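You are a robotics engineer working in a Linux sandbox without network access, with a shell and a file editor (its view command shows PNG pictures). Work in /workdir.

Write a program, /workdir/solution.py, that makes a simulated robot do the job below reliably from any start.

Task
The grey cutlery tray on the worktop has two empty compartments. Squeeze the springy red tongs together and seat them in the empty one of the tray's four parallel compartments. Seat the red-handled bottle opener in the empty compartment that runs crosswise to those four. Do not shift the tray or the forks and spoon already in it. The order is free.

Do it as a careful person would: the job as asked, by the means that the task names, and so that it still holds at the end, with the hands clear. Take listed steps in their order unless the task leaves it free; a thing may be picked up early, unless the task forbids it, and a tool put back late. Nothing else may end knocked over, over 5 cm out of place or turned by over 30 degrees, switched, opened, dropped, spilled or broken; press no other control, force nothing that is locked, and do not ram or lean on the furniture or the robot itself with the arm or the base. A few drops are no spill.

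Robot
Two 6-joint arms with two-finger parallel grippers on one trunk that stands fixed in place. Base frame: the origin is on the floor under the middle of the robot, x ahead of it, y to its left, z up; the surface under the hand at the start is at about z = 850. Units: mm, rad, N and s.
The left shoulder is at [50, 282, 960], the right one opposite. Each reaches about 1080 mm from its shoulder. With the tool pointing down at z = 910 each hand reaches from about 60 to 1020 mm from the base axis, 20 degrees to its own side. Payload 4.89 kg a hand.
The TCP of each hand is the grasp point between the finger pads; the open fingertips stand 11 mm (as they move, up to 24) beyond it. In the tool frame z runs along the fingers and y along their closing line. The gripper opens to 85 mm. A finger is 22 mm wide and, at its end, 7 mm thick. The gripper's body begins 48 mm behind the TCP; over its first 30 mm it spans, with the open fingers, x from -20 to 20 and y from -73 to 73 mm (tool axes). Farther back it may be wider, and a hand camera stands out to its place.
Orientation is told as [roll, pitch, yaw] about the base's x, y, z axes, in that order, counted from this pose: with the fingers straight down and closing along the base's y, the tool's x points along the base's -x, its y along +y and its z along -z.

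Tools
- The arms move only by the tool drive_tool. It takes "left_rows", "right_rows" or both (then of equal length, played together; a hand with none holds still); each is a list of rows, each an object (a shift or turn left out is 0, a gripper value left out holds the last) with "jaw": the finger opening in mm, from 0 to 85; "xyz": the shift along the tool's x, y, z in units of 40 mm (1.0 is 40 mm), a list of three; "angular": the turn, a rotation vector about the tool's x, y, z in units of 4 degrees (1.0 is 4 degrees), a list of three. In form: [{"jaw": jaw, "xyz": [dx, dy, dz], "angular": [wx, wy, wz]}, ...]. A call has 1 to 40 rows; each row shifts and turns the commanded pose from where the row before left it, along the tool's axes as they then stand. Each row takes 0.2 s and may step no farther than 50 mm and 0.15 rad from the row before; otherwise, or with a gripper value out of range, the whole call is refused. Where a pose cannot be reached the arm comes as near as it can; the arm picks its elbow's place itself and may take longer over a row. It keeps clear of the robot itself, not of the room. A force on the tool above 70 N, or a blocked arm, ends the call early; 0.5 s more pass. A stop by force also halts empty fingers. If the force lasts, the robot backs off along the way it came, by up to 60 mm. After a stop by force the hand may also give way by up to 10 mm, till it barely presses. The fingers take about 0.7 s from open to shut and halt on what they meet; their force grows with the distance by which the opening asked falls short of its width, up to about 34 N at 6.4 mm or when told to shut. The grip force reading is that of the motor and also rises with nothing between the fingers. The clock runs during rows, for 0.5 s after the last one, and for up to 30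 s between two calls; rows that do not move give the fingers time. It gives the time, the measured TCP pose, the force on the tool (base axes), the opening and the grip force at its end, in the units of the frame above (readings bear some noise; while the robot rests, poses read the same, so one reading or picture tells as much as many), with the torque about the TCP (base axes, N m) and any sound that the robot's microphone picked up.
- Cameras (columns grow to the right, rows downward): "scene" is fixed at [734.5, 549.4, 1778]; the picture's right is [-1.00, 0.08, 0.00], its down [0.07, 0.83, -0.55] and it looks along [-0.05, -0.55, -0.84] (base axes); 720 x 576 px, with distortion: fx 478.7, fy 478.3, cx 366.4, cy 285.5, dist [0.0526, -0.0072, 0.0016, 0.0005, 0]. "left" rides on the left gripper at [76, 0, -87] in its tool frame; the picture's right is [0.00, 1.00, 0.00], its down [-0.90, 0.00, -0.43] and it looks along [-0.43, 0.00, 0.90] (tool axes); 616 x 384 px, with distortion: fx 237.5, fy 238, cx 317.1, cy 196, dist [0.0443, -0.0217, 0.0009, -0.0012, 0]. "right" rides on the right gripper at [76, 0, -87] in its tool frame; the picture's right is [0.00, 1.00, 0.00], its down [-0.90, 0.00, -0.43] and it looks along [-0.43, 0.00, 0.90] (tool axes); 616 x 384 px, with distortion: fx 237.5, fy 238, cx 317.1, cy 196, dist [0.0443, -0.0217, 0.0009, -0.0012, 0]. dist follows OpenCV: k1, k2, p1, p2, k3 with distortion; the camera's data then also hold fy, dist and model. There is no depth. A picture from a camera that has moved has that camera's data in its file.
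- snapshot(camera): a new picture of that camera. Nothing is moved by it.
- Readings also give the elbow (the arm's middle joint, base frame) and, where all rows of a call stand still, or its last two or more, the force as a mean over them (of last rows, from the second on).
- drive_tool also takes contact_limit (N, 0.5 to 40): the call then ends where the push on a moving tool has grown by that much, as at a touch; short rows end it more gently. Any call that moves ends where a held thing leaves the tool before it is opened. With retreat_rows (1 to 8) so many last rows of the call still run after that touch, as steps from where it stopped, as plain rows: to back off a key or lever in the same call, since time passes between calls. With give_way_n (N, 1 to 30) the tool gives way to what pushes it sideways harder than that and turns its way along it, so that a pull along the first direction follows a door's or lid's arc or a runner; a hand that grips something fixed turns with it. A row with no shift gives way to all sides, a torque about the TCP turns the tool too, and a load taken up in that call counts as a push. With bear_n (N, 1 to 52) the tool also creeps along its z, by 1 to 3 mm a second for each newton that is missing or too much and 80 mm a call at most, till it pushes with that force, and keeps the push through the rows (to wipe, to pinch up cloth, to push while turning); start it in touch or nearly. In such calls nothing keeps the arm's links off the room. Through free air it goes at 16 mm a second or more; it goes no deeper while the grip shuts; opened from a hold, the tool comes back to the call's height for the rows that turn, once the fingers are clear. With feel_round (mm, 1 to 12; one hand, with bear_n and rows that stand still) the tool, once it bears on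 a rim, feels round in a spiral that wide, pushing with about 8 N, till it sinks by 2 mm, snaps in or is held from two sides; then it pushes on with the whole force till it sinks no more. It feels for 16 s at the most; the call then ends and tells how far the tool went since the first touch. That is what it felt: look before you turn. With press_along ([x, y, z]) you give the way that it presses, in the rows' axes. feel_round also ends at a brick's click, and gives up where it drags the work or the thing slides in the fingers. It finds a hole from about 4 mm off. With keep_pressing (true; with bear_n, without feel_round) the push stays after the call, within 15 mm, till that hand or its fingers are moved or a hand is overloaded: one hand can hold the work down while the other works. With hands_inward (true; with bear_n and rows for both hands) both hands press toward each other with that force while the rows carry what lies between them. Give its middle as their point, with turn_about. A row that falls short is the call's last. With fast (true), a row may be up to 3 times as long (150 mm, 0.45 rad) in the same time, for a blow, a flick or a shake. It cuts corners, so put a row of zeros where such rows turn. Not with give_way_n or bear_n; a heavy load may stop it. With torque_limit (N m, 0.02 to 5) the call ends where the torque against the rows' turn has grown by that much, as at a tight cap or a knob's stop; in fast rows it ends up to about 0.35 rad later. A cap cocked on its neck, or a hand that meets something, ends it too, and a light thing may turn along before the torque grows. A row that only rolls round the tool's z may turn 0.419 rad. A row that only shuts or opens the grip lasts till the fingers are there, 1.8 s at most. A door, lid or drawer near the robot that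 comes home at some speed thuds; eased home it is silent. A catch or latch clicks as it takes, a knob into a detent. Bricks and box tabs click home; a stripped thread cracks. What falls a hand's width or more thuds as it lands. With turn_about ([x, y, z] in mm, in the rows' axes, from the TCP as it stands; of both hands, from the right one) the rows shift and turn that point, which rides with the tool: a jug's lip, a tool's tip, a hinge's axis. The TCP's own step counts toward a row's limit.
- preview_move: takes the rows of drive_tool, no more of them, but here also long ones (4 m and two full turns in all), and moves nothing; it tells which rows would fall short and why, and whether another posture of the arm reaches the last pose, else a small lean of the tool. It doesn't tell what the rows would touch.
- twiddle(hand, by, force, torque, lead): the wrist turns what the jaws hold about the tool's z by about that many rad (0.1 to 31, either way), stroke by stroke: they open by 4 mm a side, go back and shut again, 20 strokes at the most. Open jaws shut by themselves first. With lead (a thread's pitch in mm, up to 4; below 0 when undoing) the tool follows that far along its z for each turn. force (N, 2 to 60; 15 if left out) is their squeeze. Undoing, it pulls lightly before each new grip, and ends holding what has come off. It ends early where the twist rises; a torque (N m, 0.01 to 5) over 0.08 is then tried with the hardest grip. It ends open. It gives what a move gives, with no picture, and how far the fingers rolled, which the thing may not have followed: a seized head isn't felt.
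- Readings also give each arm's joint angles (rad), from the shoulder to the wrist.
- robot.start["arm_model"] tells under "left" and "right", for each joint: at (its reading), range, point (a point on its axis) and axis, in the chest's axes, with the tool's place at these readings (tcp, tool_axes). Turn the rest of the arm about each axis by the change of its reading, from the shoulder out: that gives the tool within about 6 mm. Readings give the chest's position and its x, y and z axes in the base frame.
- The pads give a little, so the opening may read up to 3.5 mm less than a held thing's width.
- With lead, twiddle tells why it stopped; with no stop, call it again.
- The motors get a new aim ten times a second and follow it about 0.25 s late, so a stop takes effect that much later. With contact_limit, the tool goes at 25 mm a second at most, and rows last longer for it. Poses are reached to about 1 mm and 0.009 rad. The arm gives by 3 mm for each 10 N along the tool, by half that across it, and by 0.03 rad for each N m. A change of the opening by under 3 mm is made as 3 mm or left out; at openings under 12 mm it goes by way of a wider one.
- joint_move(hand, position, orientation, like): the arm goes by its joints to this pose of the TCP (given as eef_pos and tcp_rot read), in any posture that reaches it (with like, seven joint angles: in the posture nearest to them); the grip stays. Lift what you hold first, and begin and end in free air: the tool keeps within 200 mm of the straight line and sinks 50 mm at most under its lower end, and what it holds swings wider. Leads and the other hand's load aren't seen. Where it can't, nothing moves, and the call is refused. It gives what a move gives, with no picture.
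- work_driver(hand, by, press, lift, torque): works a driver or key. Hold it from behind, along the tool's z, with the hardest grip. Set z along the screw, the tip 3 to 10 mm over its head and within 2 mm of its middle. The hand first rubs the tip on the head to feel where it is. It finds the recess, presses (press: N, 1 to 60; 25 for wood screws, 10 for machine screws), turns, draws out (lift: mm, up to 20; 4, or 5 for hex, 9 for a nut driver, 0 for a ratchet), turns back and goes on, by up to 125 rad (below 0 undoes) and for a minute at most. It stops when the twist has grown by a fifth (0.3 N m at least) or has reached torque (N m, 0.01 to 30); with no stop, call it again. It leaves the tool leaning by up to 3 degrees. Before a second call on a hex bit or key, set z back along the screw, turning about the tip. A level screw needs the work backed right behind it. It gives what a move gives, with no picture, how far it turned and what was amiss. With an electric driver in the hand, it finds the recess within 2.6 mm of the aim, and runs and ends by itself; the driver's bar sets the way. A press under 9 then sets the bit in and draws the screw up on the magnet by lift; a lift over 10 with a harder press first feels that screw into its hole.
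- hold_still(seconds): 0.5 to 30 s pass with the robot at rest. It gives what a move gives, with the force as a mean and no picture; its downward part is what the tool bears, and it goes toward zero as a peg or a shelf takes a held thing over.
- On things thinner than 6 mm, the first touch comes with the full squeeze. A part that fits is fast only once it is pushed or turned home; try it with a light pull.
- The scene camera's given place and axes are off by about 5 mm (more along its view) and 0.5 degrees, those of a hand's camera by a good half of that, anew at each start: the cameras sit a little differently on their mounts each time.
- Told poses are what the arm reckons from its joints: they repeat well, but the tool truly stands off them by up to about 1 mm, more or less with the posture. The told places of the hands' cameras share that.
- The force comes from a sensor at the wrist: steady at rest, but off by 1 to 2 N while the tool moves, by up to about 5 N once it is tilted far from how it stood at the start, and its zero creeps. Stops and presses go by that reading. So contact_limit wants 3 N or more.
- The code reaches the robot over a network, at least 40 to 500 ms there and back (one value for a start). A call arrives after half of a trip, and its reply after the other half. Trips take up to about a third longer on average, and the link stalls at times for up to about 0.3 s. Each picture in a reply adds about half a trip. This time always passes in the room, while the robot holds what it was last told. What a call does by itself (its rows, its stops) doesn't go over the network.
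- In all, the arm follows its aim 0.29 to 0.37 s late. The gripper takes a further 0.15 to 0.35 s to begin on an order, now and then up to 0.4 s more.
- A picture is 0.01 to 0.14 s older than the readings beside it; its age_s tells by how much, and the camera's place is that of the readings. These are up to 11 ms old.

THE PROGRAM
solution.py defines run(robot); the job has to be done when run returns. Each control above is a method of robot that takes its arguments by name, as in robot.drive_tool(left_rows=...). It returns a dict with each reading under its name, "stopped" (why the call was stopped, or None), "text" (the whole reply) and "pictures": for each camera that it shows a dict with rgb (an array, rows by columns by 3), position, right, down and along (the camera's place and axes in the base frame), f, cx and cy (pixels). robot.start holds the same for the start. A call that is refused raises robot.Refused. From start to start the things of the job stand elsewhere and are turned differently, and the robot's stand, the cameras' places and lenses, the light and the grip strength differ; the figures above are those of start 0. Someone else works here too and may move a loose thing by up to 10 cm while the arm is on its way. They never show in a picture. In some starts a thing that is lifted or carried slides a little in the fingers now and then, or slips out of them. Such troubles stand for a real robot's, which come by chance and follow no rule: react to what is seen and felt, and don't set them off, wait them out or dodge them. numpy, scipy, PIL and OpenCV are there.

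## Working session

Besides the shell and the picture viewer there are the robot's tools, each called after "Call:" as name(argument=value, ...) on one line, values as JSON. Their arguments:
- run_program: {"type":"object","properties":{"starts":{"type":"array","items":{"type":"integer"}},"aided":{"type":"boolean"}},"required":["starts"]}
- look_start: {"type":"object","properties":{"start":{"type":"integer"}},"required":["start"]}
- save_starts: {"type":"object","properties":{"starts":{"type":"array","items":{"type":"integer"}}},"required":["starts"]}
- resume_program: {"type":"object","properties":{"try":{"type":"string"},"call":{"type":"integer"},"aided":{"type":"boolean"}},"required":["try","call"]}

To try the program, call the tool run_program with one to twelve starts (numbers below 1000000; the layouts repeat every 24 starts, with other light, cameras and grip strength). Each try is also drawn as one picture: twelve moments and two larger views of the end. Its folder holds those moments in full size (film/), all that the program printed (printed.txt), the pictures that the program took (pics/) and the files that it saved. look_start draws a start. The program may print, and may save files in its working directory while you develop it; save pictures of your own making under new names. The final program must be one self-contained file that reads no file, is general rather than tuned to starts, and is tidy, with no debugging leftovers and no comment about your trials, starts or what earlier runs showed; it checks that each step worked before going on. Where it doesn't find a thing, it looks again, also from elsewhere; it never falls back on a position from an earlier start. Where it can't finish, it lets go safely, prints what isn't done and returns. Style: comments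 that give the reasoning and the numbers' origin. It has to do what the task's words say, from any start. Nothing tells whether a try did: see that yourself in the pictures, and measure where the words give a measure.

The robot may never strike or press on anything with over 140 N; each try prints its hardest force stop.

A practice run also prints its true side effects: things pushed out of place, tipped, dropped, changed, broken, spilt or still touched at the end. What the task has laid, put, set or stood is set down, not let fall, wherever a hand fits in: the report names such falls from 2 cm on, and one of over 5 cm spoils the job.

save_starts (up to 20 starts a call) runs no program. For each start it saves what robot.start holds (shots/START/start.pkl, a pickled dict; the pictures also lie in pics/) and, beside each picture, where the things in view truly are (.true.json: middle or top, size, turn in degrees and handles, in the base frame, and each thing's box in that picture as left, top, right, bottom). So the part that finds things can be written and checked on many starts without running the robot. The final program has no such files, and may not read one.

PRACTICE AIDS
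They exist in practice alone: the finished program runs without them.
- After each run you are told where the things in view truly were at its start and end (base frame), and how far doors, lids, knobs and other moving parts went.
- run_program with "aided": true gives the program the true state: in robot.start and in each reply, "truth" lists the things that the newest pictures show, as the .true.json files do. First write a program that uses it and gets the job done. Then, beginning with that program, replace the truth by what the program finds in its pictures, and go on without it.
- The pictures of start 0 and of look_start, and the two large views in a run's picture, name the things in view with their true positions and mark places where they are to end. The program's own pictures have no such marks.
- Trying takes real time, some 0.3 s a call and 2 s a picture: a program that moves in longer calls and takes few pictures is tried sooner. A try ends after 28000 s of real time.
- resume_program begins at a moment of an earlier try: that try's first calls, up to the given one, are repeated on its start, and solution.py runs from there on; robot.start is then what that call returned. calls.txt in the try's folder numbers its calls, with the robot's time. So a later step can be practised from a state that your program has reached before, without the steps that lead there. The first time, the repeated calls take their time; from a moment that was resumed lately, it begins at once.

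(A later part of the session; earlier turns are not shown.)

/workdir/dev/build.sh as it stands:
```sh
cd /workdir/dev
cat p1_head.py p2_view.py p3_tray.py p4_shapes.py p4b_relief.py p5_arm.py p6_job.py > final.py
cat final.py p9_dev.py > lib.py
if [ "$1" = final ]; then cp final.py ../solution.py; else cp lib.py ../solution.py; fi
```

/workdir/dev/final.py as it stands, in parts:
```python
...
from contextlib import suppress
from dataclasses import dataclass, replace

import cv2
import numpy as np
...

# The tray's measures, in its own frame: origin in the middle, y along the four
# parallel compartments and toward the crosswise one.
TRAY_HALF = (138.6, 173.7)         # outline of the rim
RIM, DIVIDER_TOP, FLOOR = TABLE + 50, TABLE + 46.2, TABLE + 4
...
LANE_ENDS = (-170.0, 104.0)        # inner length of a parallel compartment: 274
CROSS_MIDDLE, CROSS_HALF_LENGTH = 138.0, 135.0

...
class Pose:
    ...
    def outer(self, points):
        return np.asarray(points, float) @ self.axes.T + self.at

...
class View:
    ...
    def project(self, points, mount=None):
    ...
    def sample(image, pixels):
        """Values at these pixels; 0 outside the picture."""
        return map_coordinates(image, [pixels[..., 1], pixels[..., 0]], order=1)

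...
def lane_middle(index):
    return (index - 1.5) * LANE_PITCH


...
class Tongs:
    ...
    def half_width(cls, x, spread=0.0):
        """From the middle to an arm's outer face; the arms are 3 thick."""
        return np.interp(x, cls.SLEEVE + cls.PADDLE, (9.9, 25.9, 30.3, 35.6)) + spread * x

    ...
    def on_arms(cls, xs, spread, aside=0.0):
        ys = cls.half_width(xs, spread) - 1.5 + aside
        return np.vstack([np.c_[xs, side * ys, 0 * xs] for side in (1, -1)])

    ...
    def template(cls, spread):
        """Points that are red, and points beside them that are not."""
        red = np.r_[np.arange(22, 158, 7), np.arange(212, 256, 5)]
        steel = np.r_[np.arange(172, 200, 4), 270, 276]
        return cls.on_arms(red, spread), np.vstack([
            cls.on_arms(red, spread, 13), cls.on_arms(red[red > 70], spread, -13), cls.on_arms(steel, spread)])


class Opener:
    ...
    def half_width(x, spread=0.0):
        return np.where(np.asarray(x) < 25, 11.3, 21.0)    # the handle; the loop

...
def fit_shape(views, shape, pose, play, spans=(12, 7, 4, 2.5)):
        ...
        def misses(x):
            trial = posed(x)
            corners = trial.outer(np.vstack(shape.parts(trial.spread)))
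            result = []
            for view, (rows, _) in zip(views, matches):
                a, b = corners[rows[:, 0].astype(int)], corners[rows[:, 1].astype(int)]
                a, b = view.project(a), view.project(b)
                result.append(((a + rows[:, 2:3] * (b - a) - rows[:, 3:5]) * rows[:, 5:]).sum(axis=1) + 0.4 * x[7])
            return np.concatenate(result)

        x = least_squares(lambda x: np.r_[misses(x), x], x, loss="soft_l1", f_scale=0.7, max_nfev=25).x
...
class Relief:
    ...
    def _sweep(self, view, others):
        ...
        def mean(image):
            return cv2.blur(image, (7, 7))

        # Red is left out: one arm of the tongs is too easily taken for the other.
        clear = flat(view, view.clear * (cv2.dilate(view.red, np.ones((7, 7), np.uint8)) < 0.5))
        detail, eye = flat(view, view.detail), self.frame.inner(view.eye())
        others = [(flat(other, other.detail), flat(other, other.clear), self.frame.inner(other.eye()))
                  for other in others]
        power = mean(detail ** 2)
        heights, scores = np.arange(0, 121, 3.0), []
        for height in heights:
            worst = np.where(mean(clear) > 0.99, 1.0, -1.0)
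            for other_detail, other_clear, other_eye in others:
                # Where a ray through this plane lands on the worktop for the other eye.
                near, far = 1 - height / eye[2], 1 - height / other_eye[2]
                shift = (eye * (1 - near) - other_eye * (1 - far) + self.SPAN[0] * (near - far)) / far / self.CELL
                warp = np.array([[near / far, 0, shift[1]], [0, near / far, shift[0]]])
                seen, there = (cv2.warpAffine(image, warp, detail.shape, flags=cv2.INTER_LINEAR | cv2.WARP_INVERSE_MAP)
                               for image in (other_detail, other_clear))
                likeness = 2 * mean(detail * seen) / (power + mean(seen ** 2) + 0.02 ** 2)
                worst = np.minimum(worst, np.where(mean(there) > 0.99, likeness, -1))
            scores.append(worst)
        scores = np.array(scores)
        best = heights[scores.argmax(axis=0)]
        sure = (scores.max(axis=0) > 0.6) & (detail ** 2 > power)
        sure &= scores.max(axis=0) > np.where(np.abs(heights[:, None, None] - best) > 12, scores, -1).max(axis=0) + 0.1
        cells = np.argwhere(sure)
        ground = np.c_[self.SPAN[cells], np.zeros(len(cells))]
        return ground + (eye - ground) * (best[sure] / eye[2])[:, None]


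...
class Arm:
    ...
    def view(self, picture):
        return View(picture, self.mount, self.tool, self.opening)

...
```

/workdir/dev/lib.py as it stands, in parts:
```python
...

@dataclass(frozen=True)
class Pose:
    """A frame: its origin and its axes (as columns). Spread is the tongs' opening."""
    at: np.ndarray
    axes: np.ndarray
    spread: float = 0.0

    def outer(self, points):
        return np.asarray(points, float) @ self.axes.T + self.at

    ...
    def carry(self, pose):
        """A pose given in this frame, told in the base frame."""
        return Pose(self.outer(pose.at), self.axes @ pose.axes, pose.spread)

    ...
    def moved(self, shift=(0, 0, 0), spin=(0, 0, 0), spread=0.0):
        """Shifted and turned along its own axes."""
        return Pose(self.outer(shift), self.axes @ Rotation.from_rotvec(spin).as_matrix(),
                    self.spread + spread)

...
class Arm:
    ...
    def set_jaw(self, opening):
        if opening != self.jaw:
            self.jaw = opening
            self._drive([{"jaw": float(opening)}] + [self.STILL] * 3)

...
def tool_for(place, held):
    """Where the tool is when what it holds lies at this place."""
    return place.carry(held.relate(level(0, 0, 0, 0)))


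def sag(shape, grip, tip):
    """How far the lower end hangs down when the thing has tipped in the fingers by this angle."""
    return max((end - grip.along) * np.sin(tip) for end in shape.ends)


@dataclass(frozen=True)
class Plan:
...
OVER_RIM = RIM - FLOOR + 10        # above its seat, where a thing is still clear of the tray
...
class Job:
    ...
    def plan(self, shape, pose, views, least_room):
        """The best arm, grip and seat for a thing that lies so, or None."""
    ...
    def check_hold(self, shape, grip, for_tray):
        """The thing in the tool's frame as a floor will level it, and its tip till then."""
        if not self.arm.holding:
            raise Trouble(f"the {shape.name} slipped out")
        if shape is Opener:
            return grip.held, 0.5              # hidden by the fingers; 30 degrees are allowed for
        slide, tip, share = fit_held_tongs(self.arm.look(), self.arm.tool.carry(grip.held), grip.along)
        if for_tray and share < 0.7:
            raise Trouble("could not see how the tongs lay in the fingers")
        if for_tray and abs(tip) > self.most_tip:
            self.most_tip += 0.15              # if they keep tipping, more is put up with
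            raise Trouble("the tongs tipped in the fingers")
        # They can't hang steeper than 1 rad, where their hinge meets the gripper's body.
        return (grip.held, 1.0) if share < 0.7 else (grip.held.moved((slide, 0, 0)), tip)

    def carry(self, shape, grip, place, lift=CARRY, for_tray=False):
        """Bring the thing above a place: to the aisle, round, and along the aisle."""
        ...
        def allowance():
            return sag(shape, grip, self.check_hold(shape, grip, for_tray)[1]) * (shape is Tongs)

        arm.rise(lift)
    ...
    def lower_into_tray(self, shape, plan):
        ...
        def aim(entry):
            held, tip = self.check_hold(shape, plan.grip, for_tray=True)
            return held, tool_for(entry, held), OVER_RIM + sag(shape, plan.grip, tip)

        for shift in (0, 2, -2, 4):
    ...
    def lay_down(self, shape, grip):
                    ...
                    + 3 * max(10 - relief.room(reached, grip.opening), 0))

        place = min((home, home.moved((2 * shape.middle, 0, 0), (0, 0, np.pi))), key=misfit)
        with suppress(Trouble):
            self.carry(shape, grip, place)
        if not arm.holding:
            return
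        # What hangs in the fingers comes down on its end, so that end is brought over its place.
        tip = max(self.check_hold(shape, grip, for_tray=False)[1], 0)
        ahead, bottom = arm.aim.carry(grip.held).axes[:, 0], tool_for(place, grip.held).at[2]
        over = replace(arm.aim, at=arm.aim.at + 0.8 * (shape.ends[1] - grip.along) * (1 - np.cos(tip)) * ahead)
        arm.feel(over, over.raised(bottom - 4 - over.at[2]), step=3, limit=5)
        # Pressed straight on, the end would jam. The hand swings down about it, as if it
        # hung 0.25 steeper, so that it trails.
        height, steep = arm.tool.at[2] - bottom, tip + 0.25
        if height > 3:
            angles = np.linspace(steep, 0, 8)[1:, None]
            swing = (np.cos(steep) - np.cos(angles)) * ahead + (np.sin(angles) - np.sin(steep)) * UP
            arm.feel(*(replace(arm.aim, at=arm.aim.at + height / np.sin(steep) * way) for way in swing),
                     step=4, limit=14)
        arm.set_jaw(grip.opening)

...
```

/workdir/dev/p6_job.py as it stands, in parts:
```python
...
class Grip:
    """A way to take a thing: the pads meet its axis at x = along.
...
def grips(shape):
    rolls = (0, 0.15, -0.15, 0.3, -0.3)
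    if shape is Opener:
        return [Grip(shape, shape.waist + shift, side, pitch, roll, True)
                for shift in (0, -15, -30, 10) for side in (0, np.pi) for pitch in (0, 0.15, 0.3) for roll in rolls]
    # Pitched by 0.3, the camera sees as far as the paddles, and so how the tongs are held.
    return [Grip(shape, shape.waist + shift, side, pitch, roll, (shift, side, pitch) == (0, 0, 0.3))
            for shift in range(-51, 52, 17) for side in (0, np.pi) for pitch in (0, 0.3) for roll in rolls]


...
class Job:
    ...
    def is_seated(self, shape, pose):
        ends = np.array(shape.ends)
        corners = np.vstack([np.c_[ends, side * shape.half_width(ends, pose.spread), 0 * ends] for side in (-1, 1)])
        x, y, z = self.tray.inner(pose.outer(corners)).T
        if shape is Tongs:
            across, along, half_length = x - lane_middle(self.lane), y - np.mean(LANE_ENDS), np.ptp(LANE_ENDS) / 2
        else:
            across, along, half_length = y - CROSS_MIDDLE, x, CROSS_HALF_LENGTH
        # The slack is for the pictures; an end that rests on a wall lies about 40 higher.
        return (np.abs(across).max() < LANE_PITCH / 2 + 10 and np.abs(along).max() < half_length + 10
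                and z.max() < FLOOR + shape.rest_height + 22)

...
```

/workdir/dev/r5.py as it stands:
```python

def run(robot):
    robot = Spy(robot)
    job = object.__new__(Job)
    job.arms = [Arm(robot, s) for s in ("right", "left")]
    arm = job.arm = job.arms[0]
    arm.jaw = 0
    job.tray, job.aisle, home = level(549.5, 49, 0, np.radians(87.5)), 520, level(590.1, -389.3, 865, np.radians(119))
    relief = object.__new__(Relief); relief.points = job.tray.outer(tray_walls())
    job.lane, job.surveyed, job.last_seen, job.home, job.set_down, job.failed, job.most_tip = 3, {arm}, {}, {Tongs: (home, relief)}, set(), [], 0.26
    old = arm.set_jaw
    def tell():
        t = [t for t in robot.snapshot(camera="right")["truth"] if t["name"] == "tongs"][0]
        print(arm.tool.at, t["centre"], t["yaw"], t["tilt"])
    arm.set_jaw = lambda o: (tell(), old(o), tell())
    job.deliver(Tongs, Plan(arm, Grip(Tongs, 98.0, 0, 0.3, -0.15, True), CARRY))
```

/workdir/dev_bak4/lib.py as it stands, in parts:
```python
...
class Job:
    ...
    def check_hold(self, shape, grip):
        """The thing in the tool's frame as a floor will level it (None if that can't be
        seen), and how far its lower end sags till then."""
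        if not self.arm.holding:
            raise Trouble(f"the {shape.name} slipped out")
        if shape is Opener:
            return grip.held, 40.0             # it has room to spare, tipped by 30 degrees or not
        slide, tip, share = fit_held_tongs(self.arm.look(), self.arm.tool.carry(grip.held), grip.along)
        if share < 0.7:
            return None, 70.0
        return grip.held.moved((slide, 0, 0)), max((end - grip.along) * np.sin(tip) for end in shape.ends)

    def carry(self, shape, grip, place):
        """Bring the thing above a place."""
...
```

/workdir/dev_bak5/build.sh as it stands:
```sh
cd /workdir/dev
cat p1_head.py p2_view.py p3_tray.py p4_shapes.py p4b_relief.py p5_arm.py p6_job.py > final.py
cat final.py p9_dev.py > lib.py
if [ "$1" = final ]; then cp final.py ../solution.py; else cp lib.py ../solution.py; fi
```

```bash
cd /workdir/dev; python3 - <<'E'
import re
s=open('p6_job.py').read()
def rep(a,b):
    global s
    assert s.count(a)==1,(s.count(a),a)
    s=s.replace(a,b)
rep('''def sag(shape, grip, tip):
    """How far the lower end hangs down when the thing has tipped in the fingers by this angle."""
    return max((end - grip.along) * np.sin(tip) for end in shape.ends)


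''','''@dataclass(frozen=True)
class Hold:
    """How a thing lies in the fingers."""
    held: Pose                                 # in the tool's frame, once a floor has levelled it
    tip: float                                 # the angle by which it is seen to hang till then
    sag: float                                 # how far an end may hang down


''')
rep('''        """The thing in the tool's frame as a floor will level it, and its tip till then."""
''','''        """See that the thing is still held, and well enough if it is bound for the tray."""
''')
rep('''            return grip.held, 0.5              # hidden by the fingers; 30 degrees are allowed for
''','''            return Hold(grip.held, 0.0, 40.0)  # hidden by the fingers; 30 degrees are allowed for
''')
rep('''        # They can't hang steeper than 1 rad, where their hinge meets the gripper's body.
        return (grip.held, 1.0) if share < 0.7 else (grip.held.moved((slide, 0, 0)), tip)
''','''        if share < 0.7:
            return Hold(grip.held, 0.0, 130.0)  # at worst, with their hinge against the gripper
        sag = max((end - grip.along) * np.sin(tip) for end in shape.ends)
        return Hold(grip.held.moved((slide, 0, 0)), tip, sag)
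''')
rep('''            return sag(shape, grip, self.check_hold(shape, grip, for_tray)[1]) * (shape is Tongs)
''','''            return self.check_hold(shape, grip, for_tray).sag * (shape is Tongs)
''')
rep('''            held, tip = self.check_hold(shape, plan.grip, for_tray=True)
            return held, tool_for(entry, held), OVER_RIM + sag(shape, plan.grip, tip)
''','''            hold = self.check_hold(shape, plan.grip, for_tray=True)
            return hold.held, tool_for(entry, hold.held), OVER_RIM + hold.sag
''')
rep('''        tip = max(self.check_hold(shape, grip, for_tray=False)[1], 0)
        ahead, bottom = arm.aim.carry(grip.held).axes[:, 0], tool_for(place, grip.held).at[2]
        over = replace(arm.aim, at=arm.aim.at + 0.8 * (shape.ends[1] - grip.along) * (1 - np.cos(tip)) * ahead)
''','''        tip, lever = max(self.check_hold(shape, grip, for_tray=False).tip, 0), shape.ends[1] - grip.along
        ahead, bottom = arm.aim.carry(grip.held).axes[:, 0], tool_for(place, grip.held).at[2]
        over = replace(arm.aim, at=arm.aim.at + 0.9 * lever * (1 - np.cos(tip)) * ahead)
''')
rep('''        # hung 0.25 steeper, so that it trails.
        height, steep = arm.tool.at[2] - bottom, tip + 0.25
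        if height > 3:
''','''        # hung 0.2 steeper, so that it trails.
        height = arm.tool.at[2] - bottom
        if height > 3:
            steep = max(tip, np.arcsin(min(height / lever, 0.9))) + 0.2
''')
open('p6_job.py','w').write(s)
E
sh build.sh; python3 -c "import lib"; cat lib.py r5.py > ../solution.py; ls ../runs | tail -12; cat ../runs/033_*/calls.txt | head -5; cat ../runs/033_*/printed.txt | head; ls ../runs/032_* ../runs/033_*
```

```text
031_start114
031_start115
031_start116
031_start117
031_start118
031_start119
031_start120
031_start121
031_start122
031_start123
032_start117
033_start117
1 4.3 s drive_tool
2 5.9 s drive_tool
3 7.4 s drive_tool
4 10.1 s drive_tool
5 10.2 s snapshot
[ 558.4 -333.6  884.9] [543.0, -301.0, 871.0] 111.0 3
[ 558.3 -333.1  884. ] [528.0, -310.0, 865.0] 120.0 0
../runs/032_start117:
calls.txt
film
film.png
notes.txt
pics
printed.txt
solution.py

../runs/033_start117:
calls.txt
film
film.png
notes.txt
pics
printed.txt
solution.py
```

```bash
cd /workdir; cat runs/033_*/notes.txt; wc -l runs/033_*/calls.txt; grep -n "" runs/033_*/calls.txt | sed -n 18,45p; cat runs/031_start117/notes.txt | head -30
```

```text
1 t53 held 1.50 47.50 0.95 T[513.0, -286.0, 1101.0] 107.0 47
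3 t55 held 1.75 47.50 0.95 T[510.0, -285.0, 1102.0] 107.0 48
5 t57 held 1.75 47.50 0.96 T[534.0, -284.0, 1102.0] 108.0 47
7 t72 stop 5 [526.1 -273.6 998.3] stopped in row 26 (right hand): the forc [0.500 0.000 0.500]
12 t84 lay_down 
37 runs/033_start117/calls.txt
18:18 39.4 s snapshot
19:19 45.8 s drive_tool
20:20 45.9 s snapshot
21:21 48.3 s drive_tool
22:22 50.1 s drive_tool
23:23 50.2 s snapshot
24:24 50.4 s snapshot
25:25 53.0 s drive_tool
26:26 53.1 s snapshot
27:27 55.0 s drive_tool
28:28 55.0 s snapshot
29:29 56.8 s drive_tool
30:30 56.9 s snapshot
31:31 65.8 s drive_tool
32:32 71.6 s drive_tool
33:33 80.3 s drive_tool
34:34 81.8 s drive_tool
35:35 81.8 s snapshot
36:36 83.9 s drive_tool
37:37 84.0 s snapshot
9 t18 survey right [549.4 48.4] 87.49 3 524.38 [0.3 -1.4 1.9] [-0.143 0.145 0.081]
15 t30 sight ton [590.1 -389.3 865.0][0.0 0.0 119.0] 0.99 
15 t30 tray 3 True [548.0 48.5] 87.48 None
15 t30 plan right 98.00 [92.2 2.8 18.5][171.0 -17.0 2.6] 54 lift 1020.00 room 13.43 [102.0 -159.0 869.0][0.0 0.0 90.0]s-0.033
18 t39 confirm [-0.5 -0.5] 0.07
20 t46 confirm [1.2 0.1] -0.10
21 t48 jaw 0 12.70 44.20 [0.8 0.3 1.8]
23 t50 held 3.00 47.00 0.94 
23 t50 TROUBLE check_hold the tongs tipped in the fingers
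24 t50 held 3.00 47.00 0.94 
26 t53 held -2.00 51.50 0.94 
28 t55 held -1.50 51.50 0.95 
30 t71 stop 14 [519.0 -260.8 998.4] stopped in row 31 (right hand): the forc [0.2 -0.5 -0.8]
31 t72 lay_down 
39 t86 sight ton [594.0 -402.3 865.0][0.0 0.0 118.1] 0.99 
45 t99 sight ton [593.6 -401.9 865.0][0.0 0.0 118.1] 0.99 
45 t99 tray 3 True [548.4 48.2] 87.45 None
45 t99 plan right 98.00 [92.2 2.8 18.5][171.0 -17.0 2.6] 54 lift 1020.00 room 16.17 [102.0 -159.0 869.0][0.0 0.0 90.0]s-0.033
48 t108 confirm [-0.4 -0.6] 0.08
50 t115 confirm [1.5 0.6] -0.14
51 t118 jaw 0 12.70 45.20 [0.5 -0.3 1.0]
53 t120 held -0.75 1.00 0.99 
55 t122 held -0.25 1.50 0.99 
57 t126 tray 1 True [549.7 48.6] 87.54 None
58 t126 held -0.25 1.00 0.99 
60 t129 held -1.50 3.00 0.99 
61 t137 stop 9 [619.0 142.2 888.9] stopped in row 36 (right hand): the forc [-0.4 0.4 0.6]
61 t137 lowered dz 1.18 [549.7 48.6] 87.54
64 t143 jaw 36 36.50 2.30 [-0.4 0.6 -1.5]
74 t168 survey left [549.0 47.7] 87.45 3 529.05 [1.9 2.6 -0.5] [0.107 -0.333 -0.051]
```

Call:
resume_program(try="031_start117", call=23, aided=true)

```text
start 117: the program ran to its end; ended at 75 s after 11 calls; force stops 0; side effects: none; picture: runs/034_start117/film.png
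truly, at the start (base frame, mm): tongs middle [516.0, -286.0, 865.0], turned 119.0 degrees; cutlery tray top [587.0, 149.0, 854.0], turned 87.0 degrees; bottle opener middle [416.0, 445.0, 862.0], turned 101.0 degrees; cutlery tray top [411.0, 55.0, 854.0], turned 87.0 degrees; fork middle [588.0, -69.0, 865.0], turned 177.0 degrees; fork middle [568.0, -40.0, 865.0], turned 177.0 degrees; sponge middle [680.0, 480.0, 866.0]; fork middle [562.0, 0.0, 865.0], turned 177.0 degrees; fork middle [599.0, 27.0, 865.0], turned 177.0 degrees; cutlery tray middle [549.0, 49.0, 875.0], turned 87.0 degrees; cereal bowl middle [710.0, 320.0, 884.0], turned -90.0 degrees; spoon middle [596.0, 80.0, 863.0], turned 179.0 degrees; tumbler middle [665.0, -290.0, 896.0], turned -90.0 degrees; sink plug middle [810.0, 530.0, 863.0], turned -90.0 degrees; slice of bread middle [659.0, 710.0, 863.0]; side plate middle [660.0, 710.0, 860.0], turned -90.0 degrees
truly, at the end (base frame, mm): tongs middle [534.0, -304.0, 865.0], turned 121.0 degrees; cutlery tray top [587.0, 149.0, 854.0], turned 87.0 degrees; bottle opener middle [416.0, 445.0, 862.0], turned 101.0 degrees; cutlery tray top [411.0, 55.0, 854.0], turned 87.0 degrees; tumbler middle [665.0, -290.0, 896.0], turned -90.0 degrees; mug middle [675.0, -460.0, 897.0], turned -110.0 degrees; fork middle [588.0, -69.0, 865.0], turned 177.0 degrees; toaster browning dial middle [771.0, -350.0, 888.0], turned to 100.0 degrees (shut 0.0, open 250.0); fork middle [568.0, -40.0, 865.0], turned 177.0 degrees; fork middle [562.0, 0.0, 865.0], turned 177.0 degrees; sponge middle [680.0, 480.0, 866.0]; fork middle [599.0, 27.0, 865.0], turned 177.0 degrees; cutlery tray middle [549.0, 49.0, 875.0], turned 87.0 degrees; toaster lever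 middle [881.0, -320.0, 976.0], slid to -0.0 (shut 0.0, open 76.0); cereal bowl middle [710.0, 320.0, 884.0], turned -90.0 degrees; top right drawer middle [592.0, -68.0, 689.0], slid to 0.0 (shut 0.0, open 400.0)
truly, parts that move: toaster cancel button slides from 0 (shut) to 2 (open) mm: -0 at the start, -0 to -0 on the way, -0 at the end; toaster browning dial turns from 0 (shut) to 250 (open) degrees: 100 at the start, 100 to 100 on the way, 100 at the end; toaster lever slides from 0 (shut) to 76 (open) mm: -0 at the start, -0 to -0 on the way, -0 at the end; top right drawer slides from 0 (shut) to 400 (open) mm: 0 at the start, 0 to 0 on the way, 0 at the end
[ 529.8 -280.1  993.7] [517.0, -253.0, 958.0] 110.0 39
[ 529.9 -279.7  993.6] [534.0, -304.0, 865.0] 121.0 0
```

```bash
cd /workdir; cat runs/034_*/notes.txt; tail -14 runs/034_*/calls.txt; ls runs/034_*
```

```text
1 t50 held 0.25 47.00 0.94 T[537.0, -283.0, 981.0] 99.0 48
3 t53 held -4.25 51.50 0.94 T[511.0, -290.0, 1098.0] 106.0 50
5 t55 held -4.25 51.50 0.95 T[536.0, -288.0, 1106.0] 108.0 50
7 t70 stop 5 [518.2 -259.7 1005.2] stopped in row 28 (right hand): the forc [0.0 -0.9 1.7]
8 t73 stop 14 [529.8 -280.1 993.7] stopped in row 10 (right hand): the forc [0.2 -0.4 -1.1]
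11 t75 lay_down 
21 48.3 s drive_tool
22 50.1 s drive_tool
23 50.2 s snapshot
24 50.3 s snapshot
25 53.0 s drive_tool
26 53.1 s snapshot
27 55.0 s drive_tool
28 55.0 s snapshot
29 63.9 s drive_tool
30 70.2 s drive_tool
31 72.8 s drive_tool
32 72.9 s snapshot
33 75.0 s drive_tool
34 75.0 s snapshot
calls.txt
film
film.png
notes.txt
pics
printed.txt
solution.py
```

```bash
cd /workdir/dev; python3 - <<'E'
s=open('p6_job.py').read()
def rep(a,b):
    global s
    assert s.count(a)==1,(s.count(a),a)
    s=s.replace(a,b)
rep('''        if height > 3:
''','''        if height > 3:
            if shape is Tongs:
                arm.set_jaw(20)                # held by their own spring alone, they pivot freely
''')
rep("step=4, limit=14)","step=4, limit=9)")
open('p6_job.py','w').write(s)
E
sh build.sh; cat lib.py r5.py > ../solution.py
```

```text
(no output)
```

Call:
resume_program(try="031_start117", call=23, aided=true)

```text
start 117: the program ran to its end; ended at 83 s after 14 calls; force stops 0; side effects: none; picture: runs/035_start117/film.png
truly, at the start (base frame, mm): tongs middle [516.0, -286.0, 865.0], turned 119.0 degrees; cutlery tray top [587.0, 149.0, 854.0], turned 87.0 degrees; bottle opener middle [416.0, 445.0, 862.0], turned 101.0 degrees; cutlery tray top [411.0, 55.0, 854.0], turned 87.0 degrees; fork middle [588.0, -69.0, 865.0], turned 177.0 degrees; fork middle [568.0, -40.0, 865.0], turned 177.0 degrees; sponge middle [680.0, 480.0, 866.0]; fork middle [562.0, 0.0, 865.0], turned 177.0 degrees; fork middle [599.0, 27.0, 865.0], turned 177.0 degrees; cutlery tray middle [549.0, 49.0, 875.0], turned 87.0 degrees; cereal bowl middle [710.0, 320.0, 884.0], turned -90.0 degrees; spoon middle [596.0, 80.0, 863.0], turned 179.0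 degrees; tumbler middle [665.0, -290.0, 896.0], turned -90.0 degrees; sink plug middle [810.0, 530.0, 863.0], turned -90.0 degrees; slice of bread middle [659.0, 710.0, 863.0]; side plate middle [660.0, 710.0, 860.0], turned -90.0 degrees
truly, at the end (base frame, mm): tongs middle [522.0, -294.0, 865.0], turned 118.0 degrees; cutlery tray top [587.0, 149.0, 854.0], turned 87.0 degrees; bottle opener middle [416.0, 445.0, 862.0], turned 101.0 degrees; cutlery tray top [411.0, 55.0, 854.0], turned 87.0 degrees; tumbler middle [665.0, -290.0, 896.0], turned -90.0 degrees; mug middle [675.0, -460.0, 897.0], turned -110.0 degrees; toaster cancel button middle [775.0, -290.0, 888.0], slid to -0.0 (shut 0.0, open 2.0); fork middle [588.0, -69.0, 865.0], turned 177.0 degrees; fork middle [568.0, -40.0, 865.0], turned 177.0 degrees; sponge middle [680.0, 480.0, 866.0]; top right drawer middle [592.0, -68.0, 689.0], slid to 0.0 (shut 0.0, open 400.0); fork middle [562.0, 0.0, 865.0], turned 177.0 degrees; toaster lever middle [881.0, -320.0, 976.0], slid to -0.0 (shut 0.0, open 76.0); fork middle [599.0, 27.0, 865.0], turned 177.0 degrees; toaster middle [912.0, -320.0, 945.0], turned -90.0 degrees; cereal bowl middle [710.0, 320.0, 884.0], turned -90.0 degrees
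truly, parts that move: toaster cancel button slides from 0 (shut) to 2 (open) mm: -0 at the start, -0 to -0 on the way, -0 at the end; toaster lever slides from 0 (shut) to 76 (open) mm: -0 at the start, -0 to -0 on the way, -0 at the end; toaster browning dial turns from 0 (shut) to 250 (open) degrees: 100 at the start, 100 to 100 on the way, 100 at the end; top right drawer slides from 0 (shut) to 400 (open) mm: 0 at the start, 0 to 0 on the way, 0 at the end
[ 522.2 -266.7  997.7] [510.0, -242.0, 959.0] 108.0 47
[ 522.1 -266.6  997.6] [506.0, -244.0, 958.0] 111.0 46
[ 554.7 -324.5  885.6] [532.0, -290.0, 865.0] 114.0 0
[ 554.8 -324.5  885.6] [522.0, -294.0, 865.0] 118.0 0
```

```bash
cd /workdir; cat runs/035_*/notes.txt
```

```text
1 t50 held 1.75 47.50 0.94 T[537.0, -283.0, 981.0] 99.0 48
3 t53 held 1.75 47.50 0.95 T[509.0, -286.0, 1102.0] 107.0 47
5 t55 held 1.25 47.50 0.96 T[533.0, -284.0, 1103.0] 108.0 47
7 t70 stop 5 [522.2 -266.7 997.7] stopped in row 27 (right hand): the forc [0.1 -0.3 1.2]
9 t72 jaw 20 20.70 4.10 [0.1 -0.8 0.7]
14 t82 lay_down 
```

```bash
cd /workdir/dev; for f in p1*.py p2*.py p3*.py p4*.py p5*.py p6*.py; do awk -v f=$f 'length>105{print f":"NR": "length": "$0}' $f; done; python3 -m pyflakes final.py 2>&1 | head
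```

```text
p3_tray.py:35: 107:         flat.append([view.from_above(cv2.blur(image, (2, 2), anchor=(0, 0)), level(*middle, 0), span, span)
p3_tray.py:116: 109:             return np.concatenate([((view.project(pose.outer(points), trial) - pixels) * normals).sum(axis=1)
p4_shapes.py:49: 111:             cls.on_arms(red, spread, 13), cls.on_arms(red[red > 70], spread, -13), cls.on_arms(steel, spread)])
p4_shapes.py:159: 115:                 result.append(((a + rows[:, 2:3] * (b - a) - rows[:, 3:5]) * rows[:, 5:]).sum(axis=1) + 0.4 * x[7])
p4_shapes.py:169: 116:     return np.mean([np.median(np.abs(view.sample(view.detail * view.clear, view.project(loop)))) for view in views])
p4_shapes.py:184: 106:     pose, share = max((fit_shape(views, shape, guess, play) for guess in guesses), key=lambda fit: fit[1])
p4_shapes.py:215: 118:         rows = view.project(taken.outer(np.stack([along + x * cos + z * sin, y, z * cos - x * sin], axis=-1)))[..., 1]
p4_shapes.py:216: 114:         first, last = (np.interp(row + 0.5, np.arange(len(tally)), tally) for row in (rows.min(-1), rows.max(-1)))
p4b_relief.py:15: 114:         points = np.vstack([self._sweep(view, [other for other in views if other is not view]) for view in views])
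p4b_relief.py:18: 111:         own = (np.abs(y) < shape.half_width(x) + 10) & (np.abs(x - shape.middle) < np.ptp(shape.ends) / 2 + 20)
p4b_relief.py:33: 109:         half_y = np.interp(back, (0, 35, 46, 98), (*(opening / 2 + np.array([7, 13, 32])), 62 + opening / 8))
p4b_relief.py:63: 114:                 shift = (eye * (1 - near) - other_eye * (1 - far) + self.SPAN[0] * (near - far)) / far / self.CELL
p4b_relief.py:65: 119:                 seen, there = (cv2.warpAffine(image, warp, detail.shape, flags=cv2.INTER_LINEAR | cv2.WARP_INVERSE_MAP)
p4b_relief.py:73: 119:         sure &= scores.max(axis=0) > np.where(np.abs(heights[:, None, None] - best) > 12, scores, -1).max(axis=0) + 0.1
p6_job.py:12: 122:         self.cost = abs(along - shape.waist) / 40 + abs(pitch) + 2 * abs(roll) + camera_side / 50 + 5 * (not fit_for_tray)
p6_job.py:28: 116:                 for shift in (0, -15, -30, 10) for side in (0, np.pi) for pitch in (0, 0.15, 0.3) for roll in rolls]
p6_job.py:31: 107:             for shift in range(-51, 52, 17) for side in (0, np.pi) for pitch in (0, 0.3) for roll in rolls]
p6_job.py:40: 110:         poses = [((x / 70) ** 2 + 5 * abs(roll), level(x, CROSS_MIDDLE, height, yaw).moved(spin=(roll, 0, 0)))
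p6_job.py:41: 108:                  for yaw in (0, np.pi) for x in (0, 25, -25, 42, -42, 54, -54) for roll in (0, 0.08, -0.08)]
p6_job.py:47: 107:     return [(0.0, *(middle.moved(spin=(0, 0, angle)).moved((-shape.middle, 0, 0)) for angle in (slant, 0)))
p6_job.py:87: 106:         self.first_views = [arm.view(pictures[arm.side]) for arm in self.arms] + [View(pictures["scene"])]
p6_job.py:122: 107:         centre = pointing_down(min(place[0], 850), place[1], LOOKOUT, 0)       # short of the wall's things
p6_job.py:162: 110:         pose, score = max((search_shape(view, shape, TABLE + shape.rest_height) for view in self.first_views),
p6_job.py:192: 116:         corners = np.vstack([np.c_[ends, side * shape.half_width(ends, pose.spread), 0 * ends] for side in (-1, 1)])
p6_job.py:195: 114:             across, along, half_length = x - lane_middle(self.lane), y - np.mean(LANE_ENDS), np.ptp(LANE_ENDS) / 2
p6_job.py:208: 107:             stretches, rolls, _ = zip(*(arm.posture(tool_for(self.tray.carry(pose), held).raised(OVER_RIM))
p6_job.py:210: 112:             if max(stretches) < arm.STRETCH - 3 and np.abs(rolls).max() < arm.ROLL - 0.03 and np.ptp(rolls) < 1:
p6_job.py:211: 116:                 options.append((cost + max(max(stretches) - 760, 0) / 300 + abs(rolls[0] - roll) / 30, entry, seat))
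p6_job.py:233: 108:             cost += sum(8 * np.exp(-np.linalg.norm(tool.outer((0, 0, -60)) - other.outer((0, 0, -60))) / 15)
p6_job.py:239: 106:                 seat_cost, entry, seat = (self.best_seat(arm, shape, grip.held, roll) if grip.fit_for_tray
p6_job.py:310: 109:         arm.move(arm.brought_to(goal, front, aside, height), arm.brought_to(goal, front, goal.at[1], height),
python3.13: No module named pyflakes
```

```bash
cd /workdir/dev; python3 - <<'E'
def edit(f, pairs):
    s=open(f).read()
    for a,b in pairs:
        assert s.count(a)==1,(f,s.count(a),a)
        s=s.replace(a,b)
    open(f,'w').write(s)
edit('p4_shapes.py',[
('''        return cls.on_arms(red, spread), np.vstack([
            cls.on_arms(red, spread, 13), cls.on_arms(red[red > 70], spread, -13), cls.on_arms(steel, spread)])
''','''        outside, between = cls.on_arms(red, spread, 13), cls.on_arms(red[red > 70], spread, -13)
        return cls.on_arms(red, spread), np.vstack([outside, between, cls.on_arms(steel, spread)])
'''),
('''                a, b = corners[rows[:, 0].astype(int)], corners[rows[:, 1].astype(int)]
                a, b = view.project(a), view.project(b)
                result.append(((a + rows[:, 2:3] * (b - a) - rows[:, 3:5]) * rows[:, 5:]).sum(axis=1) + 0.4 * x[7])
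            return np.concatenate(result)
''','''                a, b = (view.project(corners[rows[:, k].astype(int)]) for k in (0, 1))
                result.append(((a + rows[:, 2:3] * (b - a) - rows[:, 3:5]) * rows[:, 5:]).sum(axis=1))
            return np.concatenate(result) + 0.4 * x[7]
'''),
('''    return np.mean([np.median(np.abs(view.sample(view.detail * view.clear, view.project(loop)))) for view in views])
''','''    details = [view.sample(view.detail * view.clear, view.project(loop)) for view in views]
    return np.median(np.abs(details), axis=1).mean()
'''),
('''        rows = view.project(taken.outer(np.stack([along + x * cos + z * sin, y, z * cos - x * sin], axis=-1)))[..., 1]
        first, last = (np.interp(row + 0.5, np.arange(len(tally)), tally) for row in (rows.min(-1), rows.max(-1)))
''','''        corners = np.stack([along + x * cos + z * sin, y, z * cos - x * sin], axis=-1)
        rows = view.project(taken.outer(corners))[..., 1] + 0.5
        first, last = np.interp([rows.min(axis=-1), rows.max(axis=-1)], np.arange(len(tally)), tally)
'''),
])
edit('p4b_relief.py',[
('''        points = np.vstack([self._sweep(view, [other for other in views if other is not view]) for view in views])
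''','''        points = np.vstack([self._sweep(view, views[:k] + views[k + 1:]) for k, view in enumerate(views)])
'''),
('''        own = (np.abs(y) < shape.half_width(x) + 10) & (np.abs(x - shape.middle) < np.ptp(shape.ends) / 2 + 20)
''','''        own = (np.abs(y) < shape.half_width(x) + 10) & (x > shape.ends[0] - 20) & (x < shape.ends[1] + 20)
'''),
('''                shift = (eye * (1 - near) - other_eye * (1 - far) + self.SPAN[0] * (near - far)) / far / self.CELL
                warp = np.array([[near / far, 0, shift[1]], [0, near / far, shift[0]]])
                seen, there = (cv2.warpAffine(image, warp, detail.shape, flags=cv2.INTER_LINEAR | cv2.WARP_INVERSE_MAP)
                               for image in (other_detail, other_clear))
''','''                shift = (eye * (1 - near) - other_eye * (1 - far) + self.SPAN[0] * (near - far)) / self.CELL
                warp = np.array([[near, 0, shift[1]], [0, near, shift[0]]]) / far
                seen, there = (cv2.warpAffine(image, warp, detail.shape, flags=backward)
                               for image in (other_detail, other_clear))
'''),
('''        power = mean(detail ** 2)
''','''        power, backward = mean(detail ** 2), cv2.INTER_LINEAR | cv2.WARP_INVERSE_MAP
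'''),
('''        sure = (scores.max(axis=0) > 0.6) & (detail ** 2 > power)
        sure &= scores.max(axis=0) > np.where(np.abs(heights[:, None, None] - best) > 12, scores, -1).max(axis=0) + 0.1
''','''        # Kept are details that match well, and clearly better than at any other height.
        rival = np.where(np.abs(heights[:, None, None] - best) > 12, scores, -1).max(axis=0)
        sure = (scores.max(axis=0) > np.maximum(0.6, rival + 0.1)) & (detail ** 2 > power)
'''),
])
edit('p6_job.py',[
('''        self.cost = abs(along - shape.waist) / 40 + abs(pitch) + 2 * abs(roll) + camera_side / 50 + 5 * (not fit_for_tray)
''','''        # Costs only rank the choices: at the waist, upright, and with no second grip needed.
        self.cost = (abs(along - shape.waist) / 40 + abs(pitch) + 2 * abs(roll) + camera_side / 50
                     + 5 * (not fit_for_tray))
'''),
('''        return [Grip(shape, shape.waist + shift, side, pitch, roll, True)
                for shift in (0, -15, -30, 10) for side in (0, np.pi) for pitch in (0, 0.15, 0.3) for roll in rolls]
''','''        return [Grip(shape, shape.waist + shift, side, pitch, roll, True)
                for shift, side, pitch, roll in product((0, -15, -30, 10), sides, (0, 0.15, 0.3), rolls)]
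'''),
('''            for shift in range(-51, 52, 17) for side in (0, np.pi) for pitch in (0, 0.3) for roll in rolls]
''','''            for shift, side, pitch, roll in product(range(-51, 52, 17), sides, (0, 0.3), rolls)]
'''),
('''    rolls = (0, 0.15, -0.15, 0.3, -0.3)
''','''    sides, rolls = (0, np.pi), (0, 0.15, -0.15, 0.3, -0.3)
'''),
('''                 for yaw in (0, np.pi) for x in (0, 25, -25, 42, -42, 54, -54) for roll in (0, 0.08, -0.08)]
''','''                 for yaw, x, roll in product((0, np.pi), (0, 25, -25, 42, -42, 54, -54), (0, 0.08, -0.08))]
'''),
('''        corners = np.vstack([np.c_[ends, side * shape.half_width(ends, pose.spread), 0 * ends] for side in (-1, 1)])
''','''        widths = shape.half_width(ends, pose.spread)
        corners = np.vstack([np.c_[ends, side * widths, 0 * ends] for side in (-1, 1)])
'''),
('''            across, along, half_length = x - lane_middle(self.lane), y - np.mean(LANE_ENDS), np.ptp(LANE_ENDS) / 2
        else:
            across, along, half_length = y - CROSS_MIDDLE, x, CROSS_HALF_LENGTH
''','''            across, along, length = x - lane_middle(self.lane), y - np.mean(LANE_ENDS), np.ptp(LANE_ENDS)
        else:
            across, along, length = y - CROSS_MIDDLE, x, CROSS_LENGTH
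'''),
('''np.abs(along).max() < half_length + 10''','''np.abs(along).max() < length / 2 + 10'''),
('''            if max(stretches) < arm.STRETCH - 3 and np.abs(rolls).max() < arm.ROLL - 0.03 and np.ptp(rolls) < 1:
                options.append((cost + max(max(stretches) - 760, 0) / 300 + abs(rolls[0] - roll) / 30, entry, seat))
''','''            # From entry to seat the last joint must not have to go round through its stop.
            rolls_fit = np.abs(rolls).max() < arm.ROLL - 0.03 and np.ptp(rolls) < 1
            if rolls_fit and max(stretches) < arm.STRETCH - 3:
                strain = max(max(stretches) - 760, 0) / 300 + abs(rolls[0] - roll) / 30
                options.append((cost + strain, entry, seat))
'''),
])
edit('p1_head.py',[
('CROSS_MIDDLE, CROSS_HALF_LENGTH = 138.0, 135.0','CROSS_MIDDLE, CROSS_LENGTH = 138.0, 270.0'),
('from dataclasses import dataclass, replace\n','from dataclasses import dataclass, replace\nfrom itertools import product\n'),
("""# The tray's measures, in its own frame: origin in the middle, y along the four
# parallel compartments and toward the crosswise one.
""","""# The tray's measures, taken from close pictures. Its frame has the origin in the middle,
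# and y along the four parallel compartments, toward the crosswise one.
"""),
])
E
sh build.sh; awk 'length>110{print NR": "length}' final.py; grep -n HALF_LENGTH *.py | grep -v "^lib\|^final"; python3 -c "import lib"
```

```text
(no output)
```

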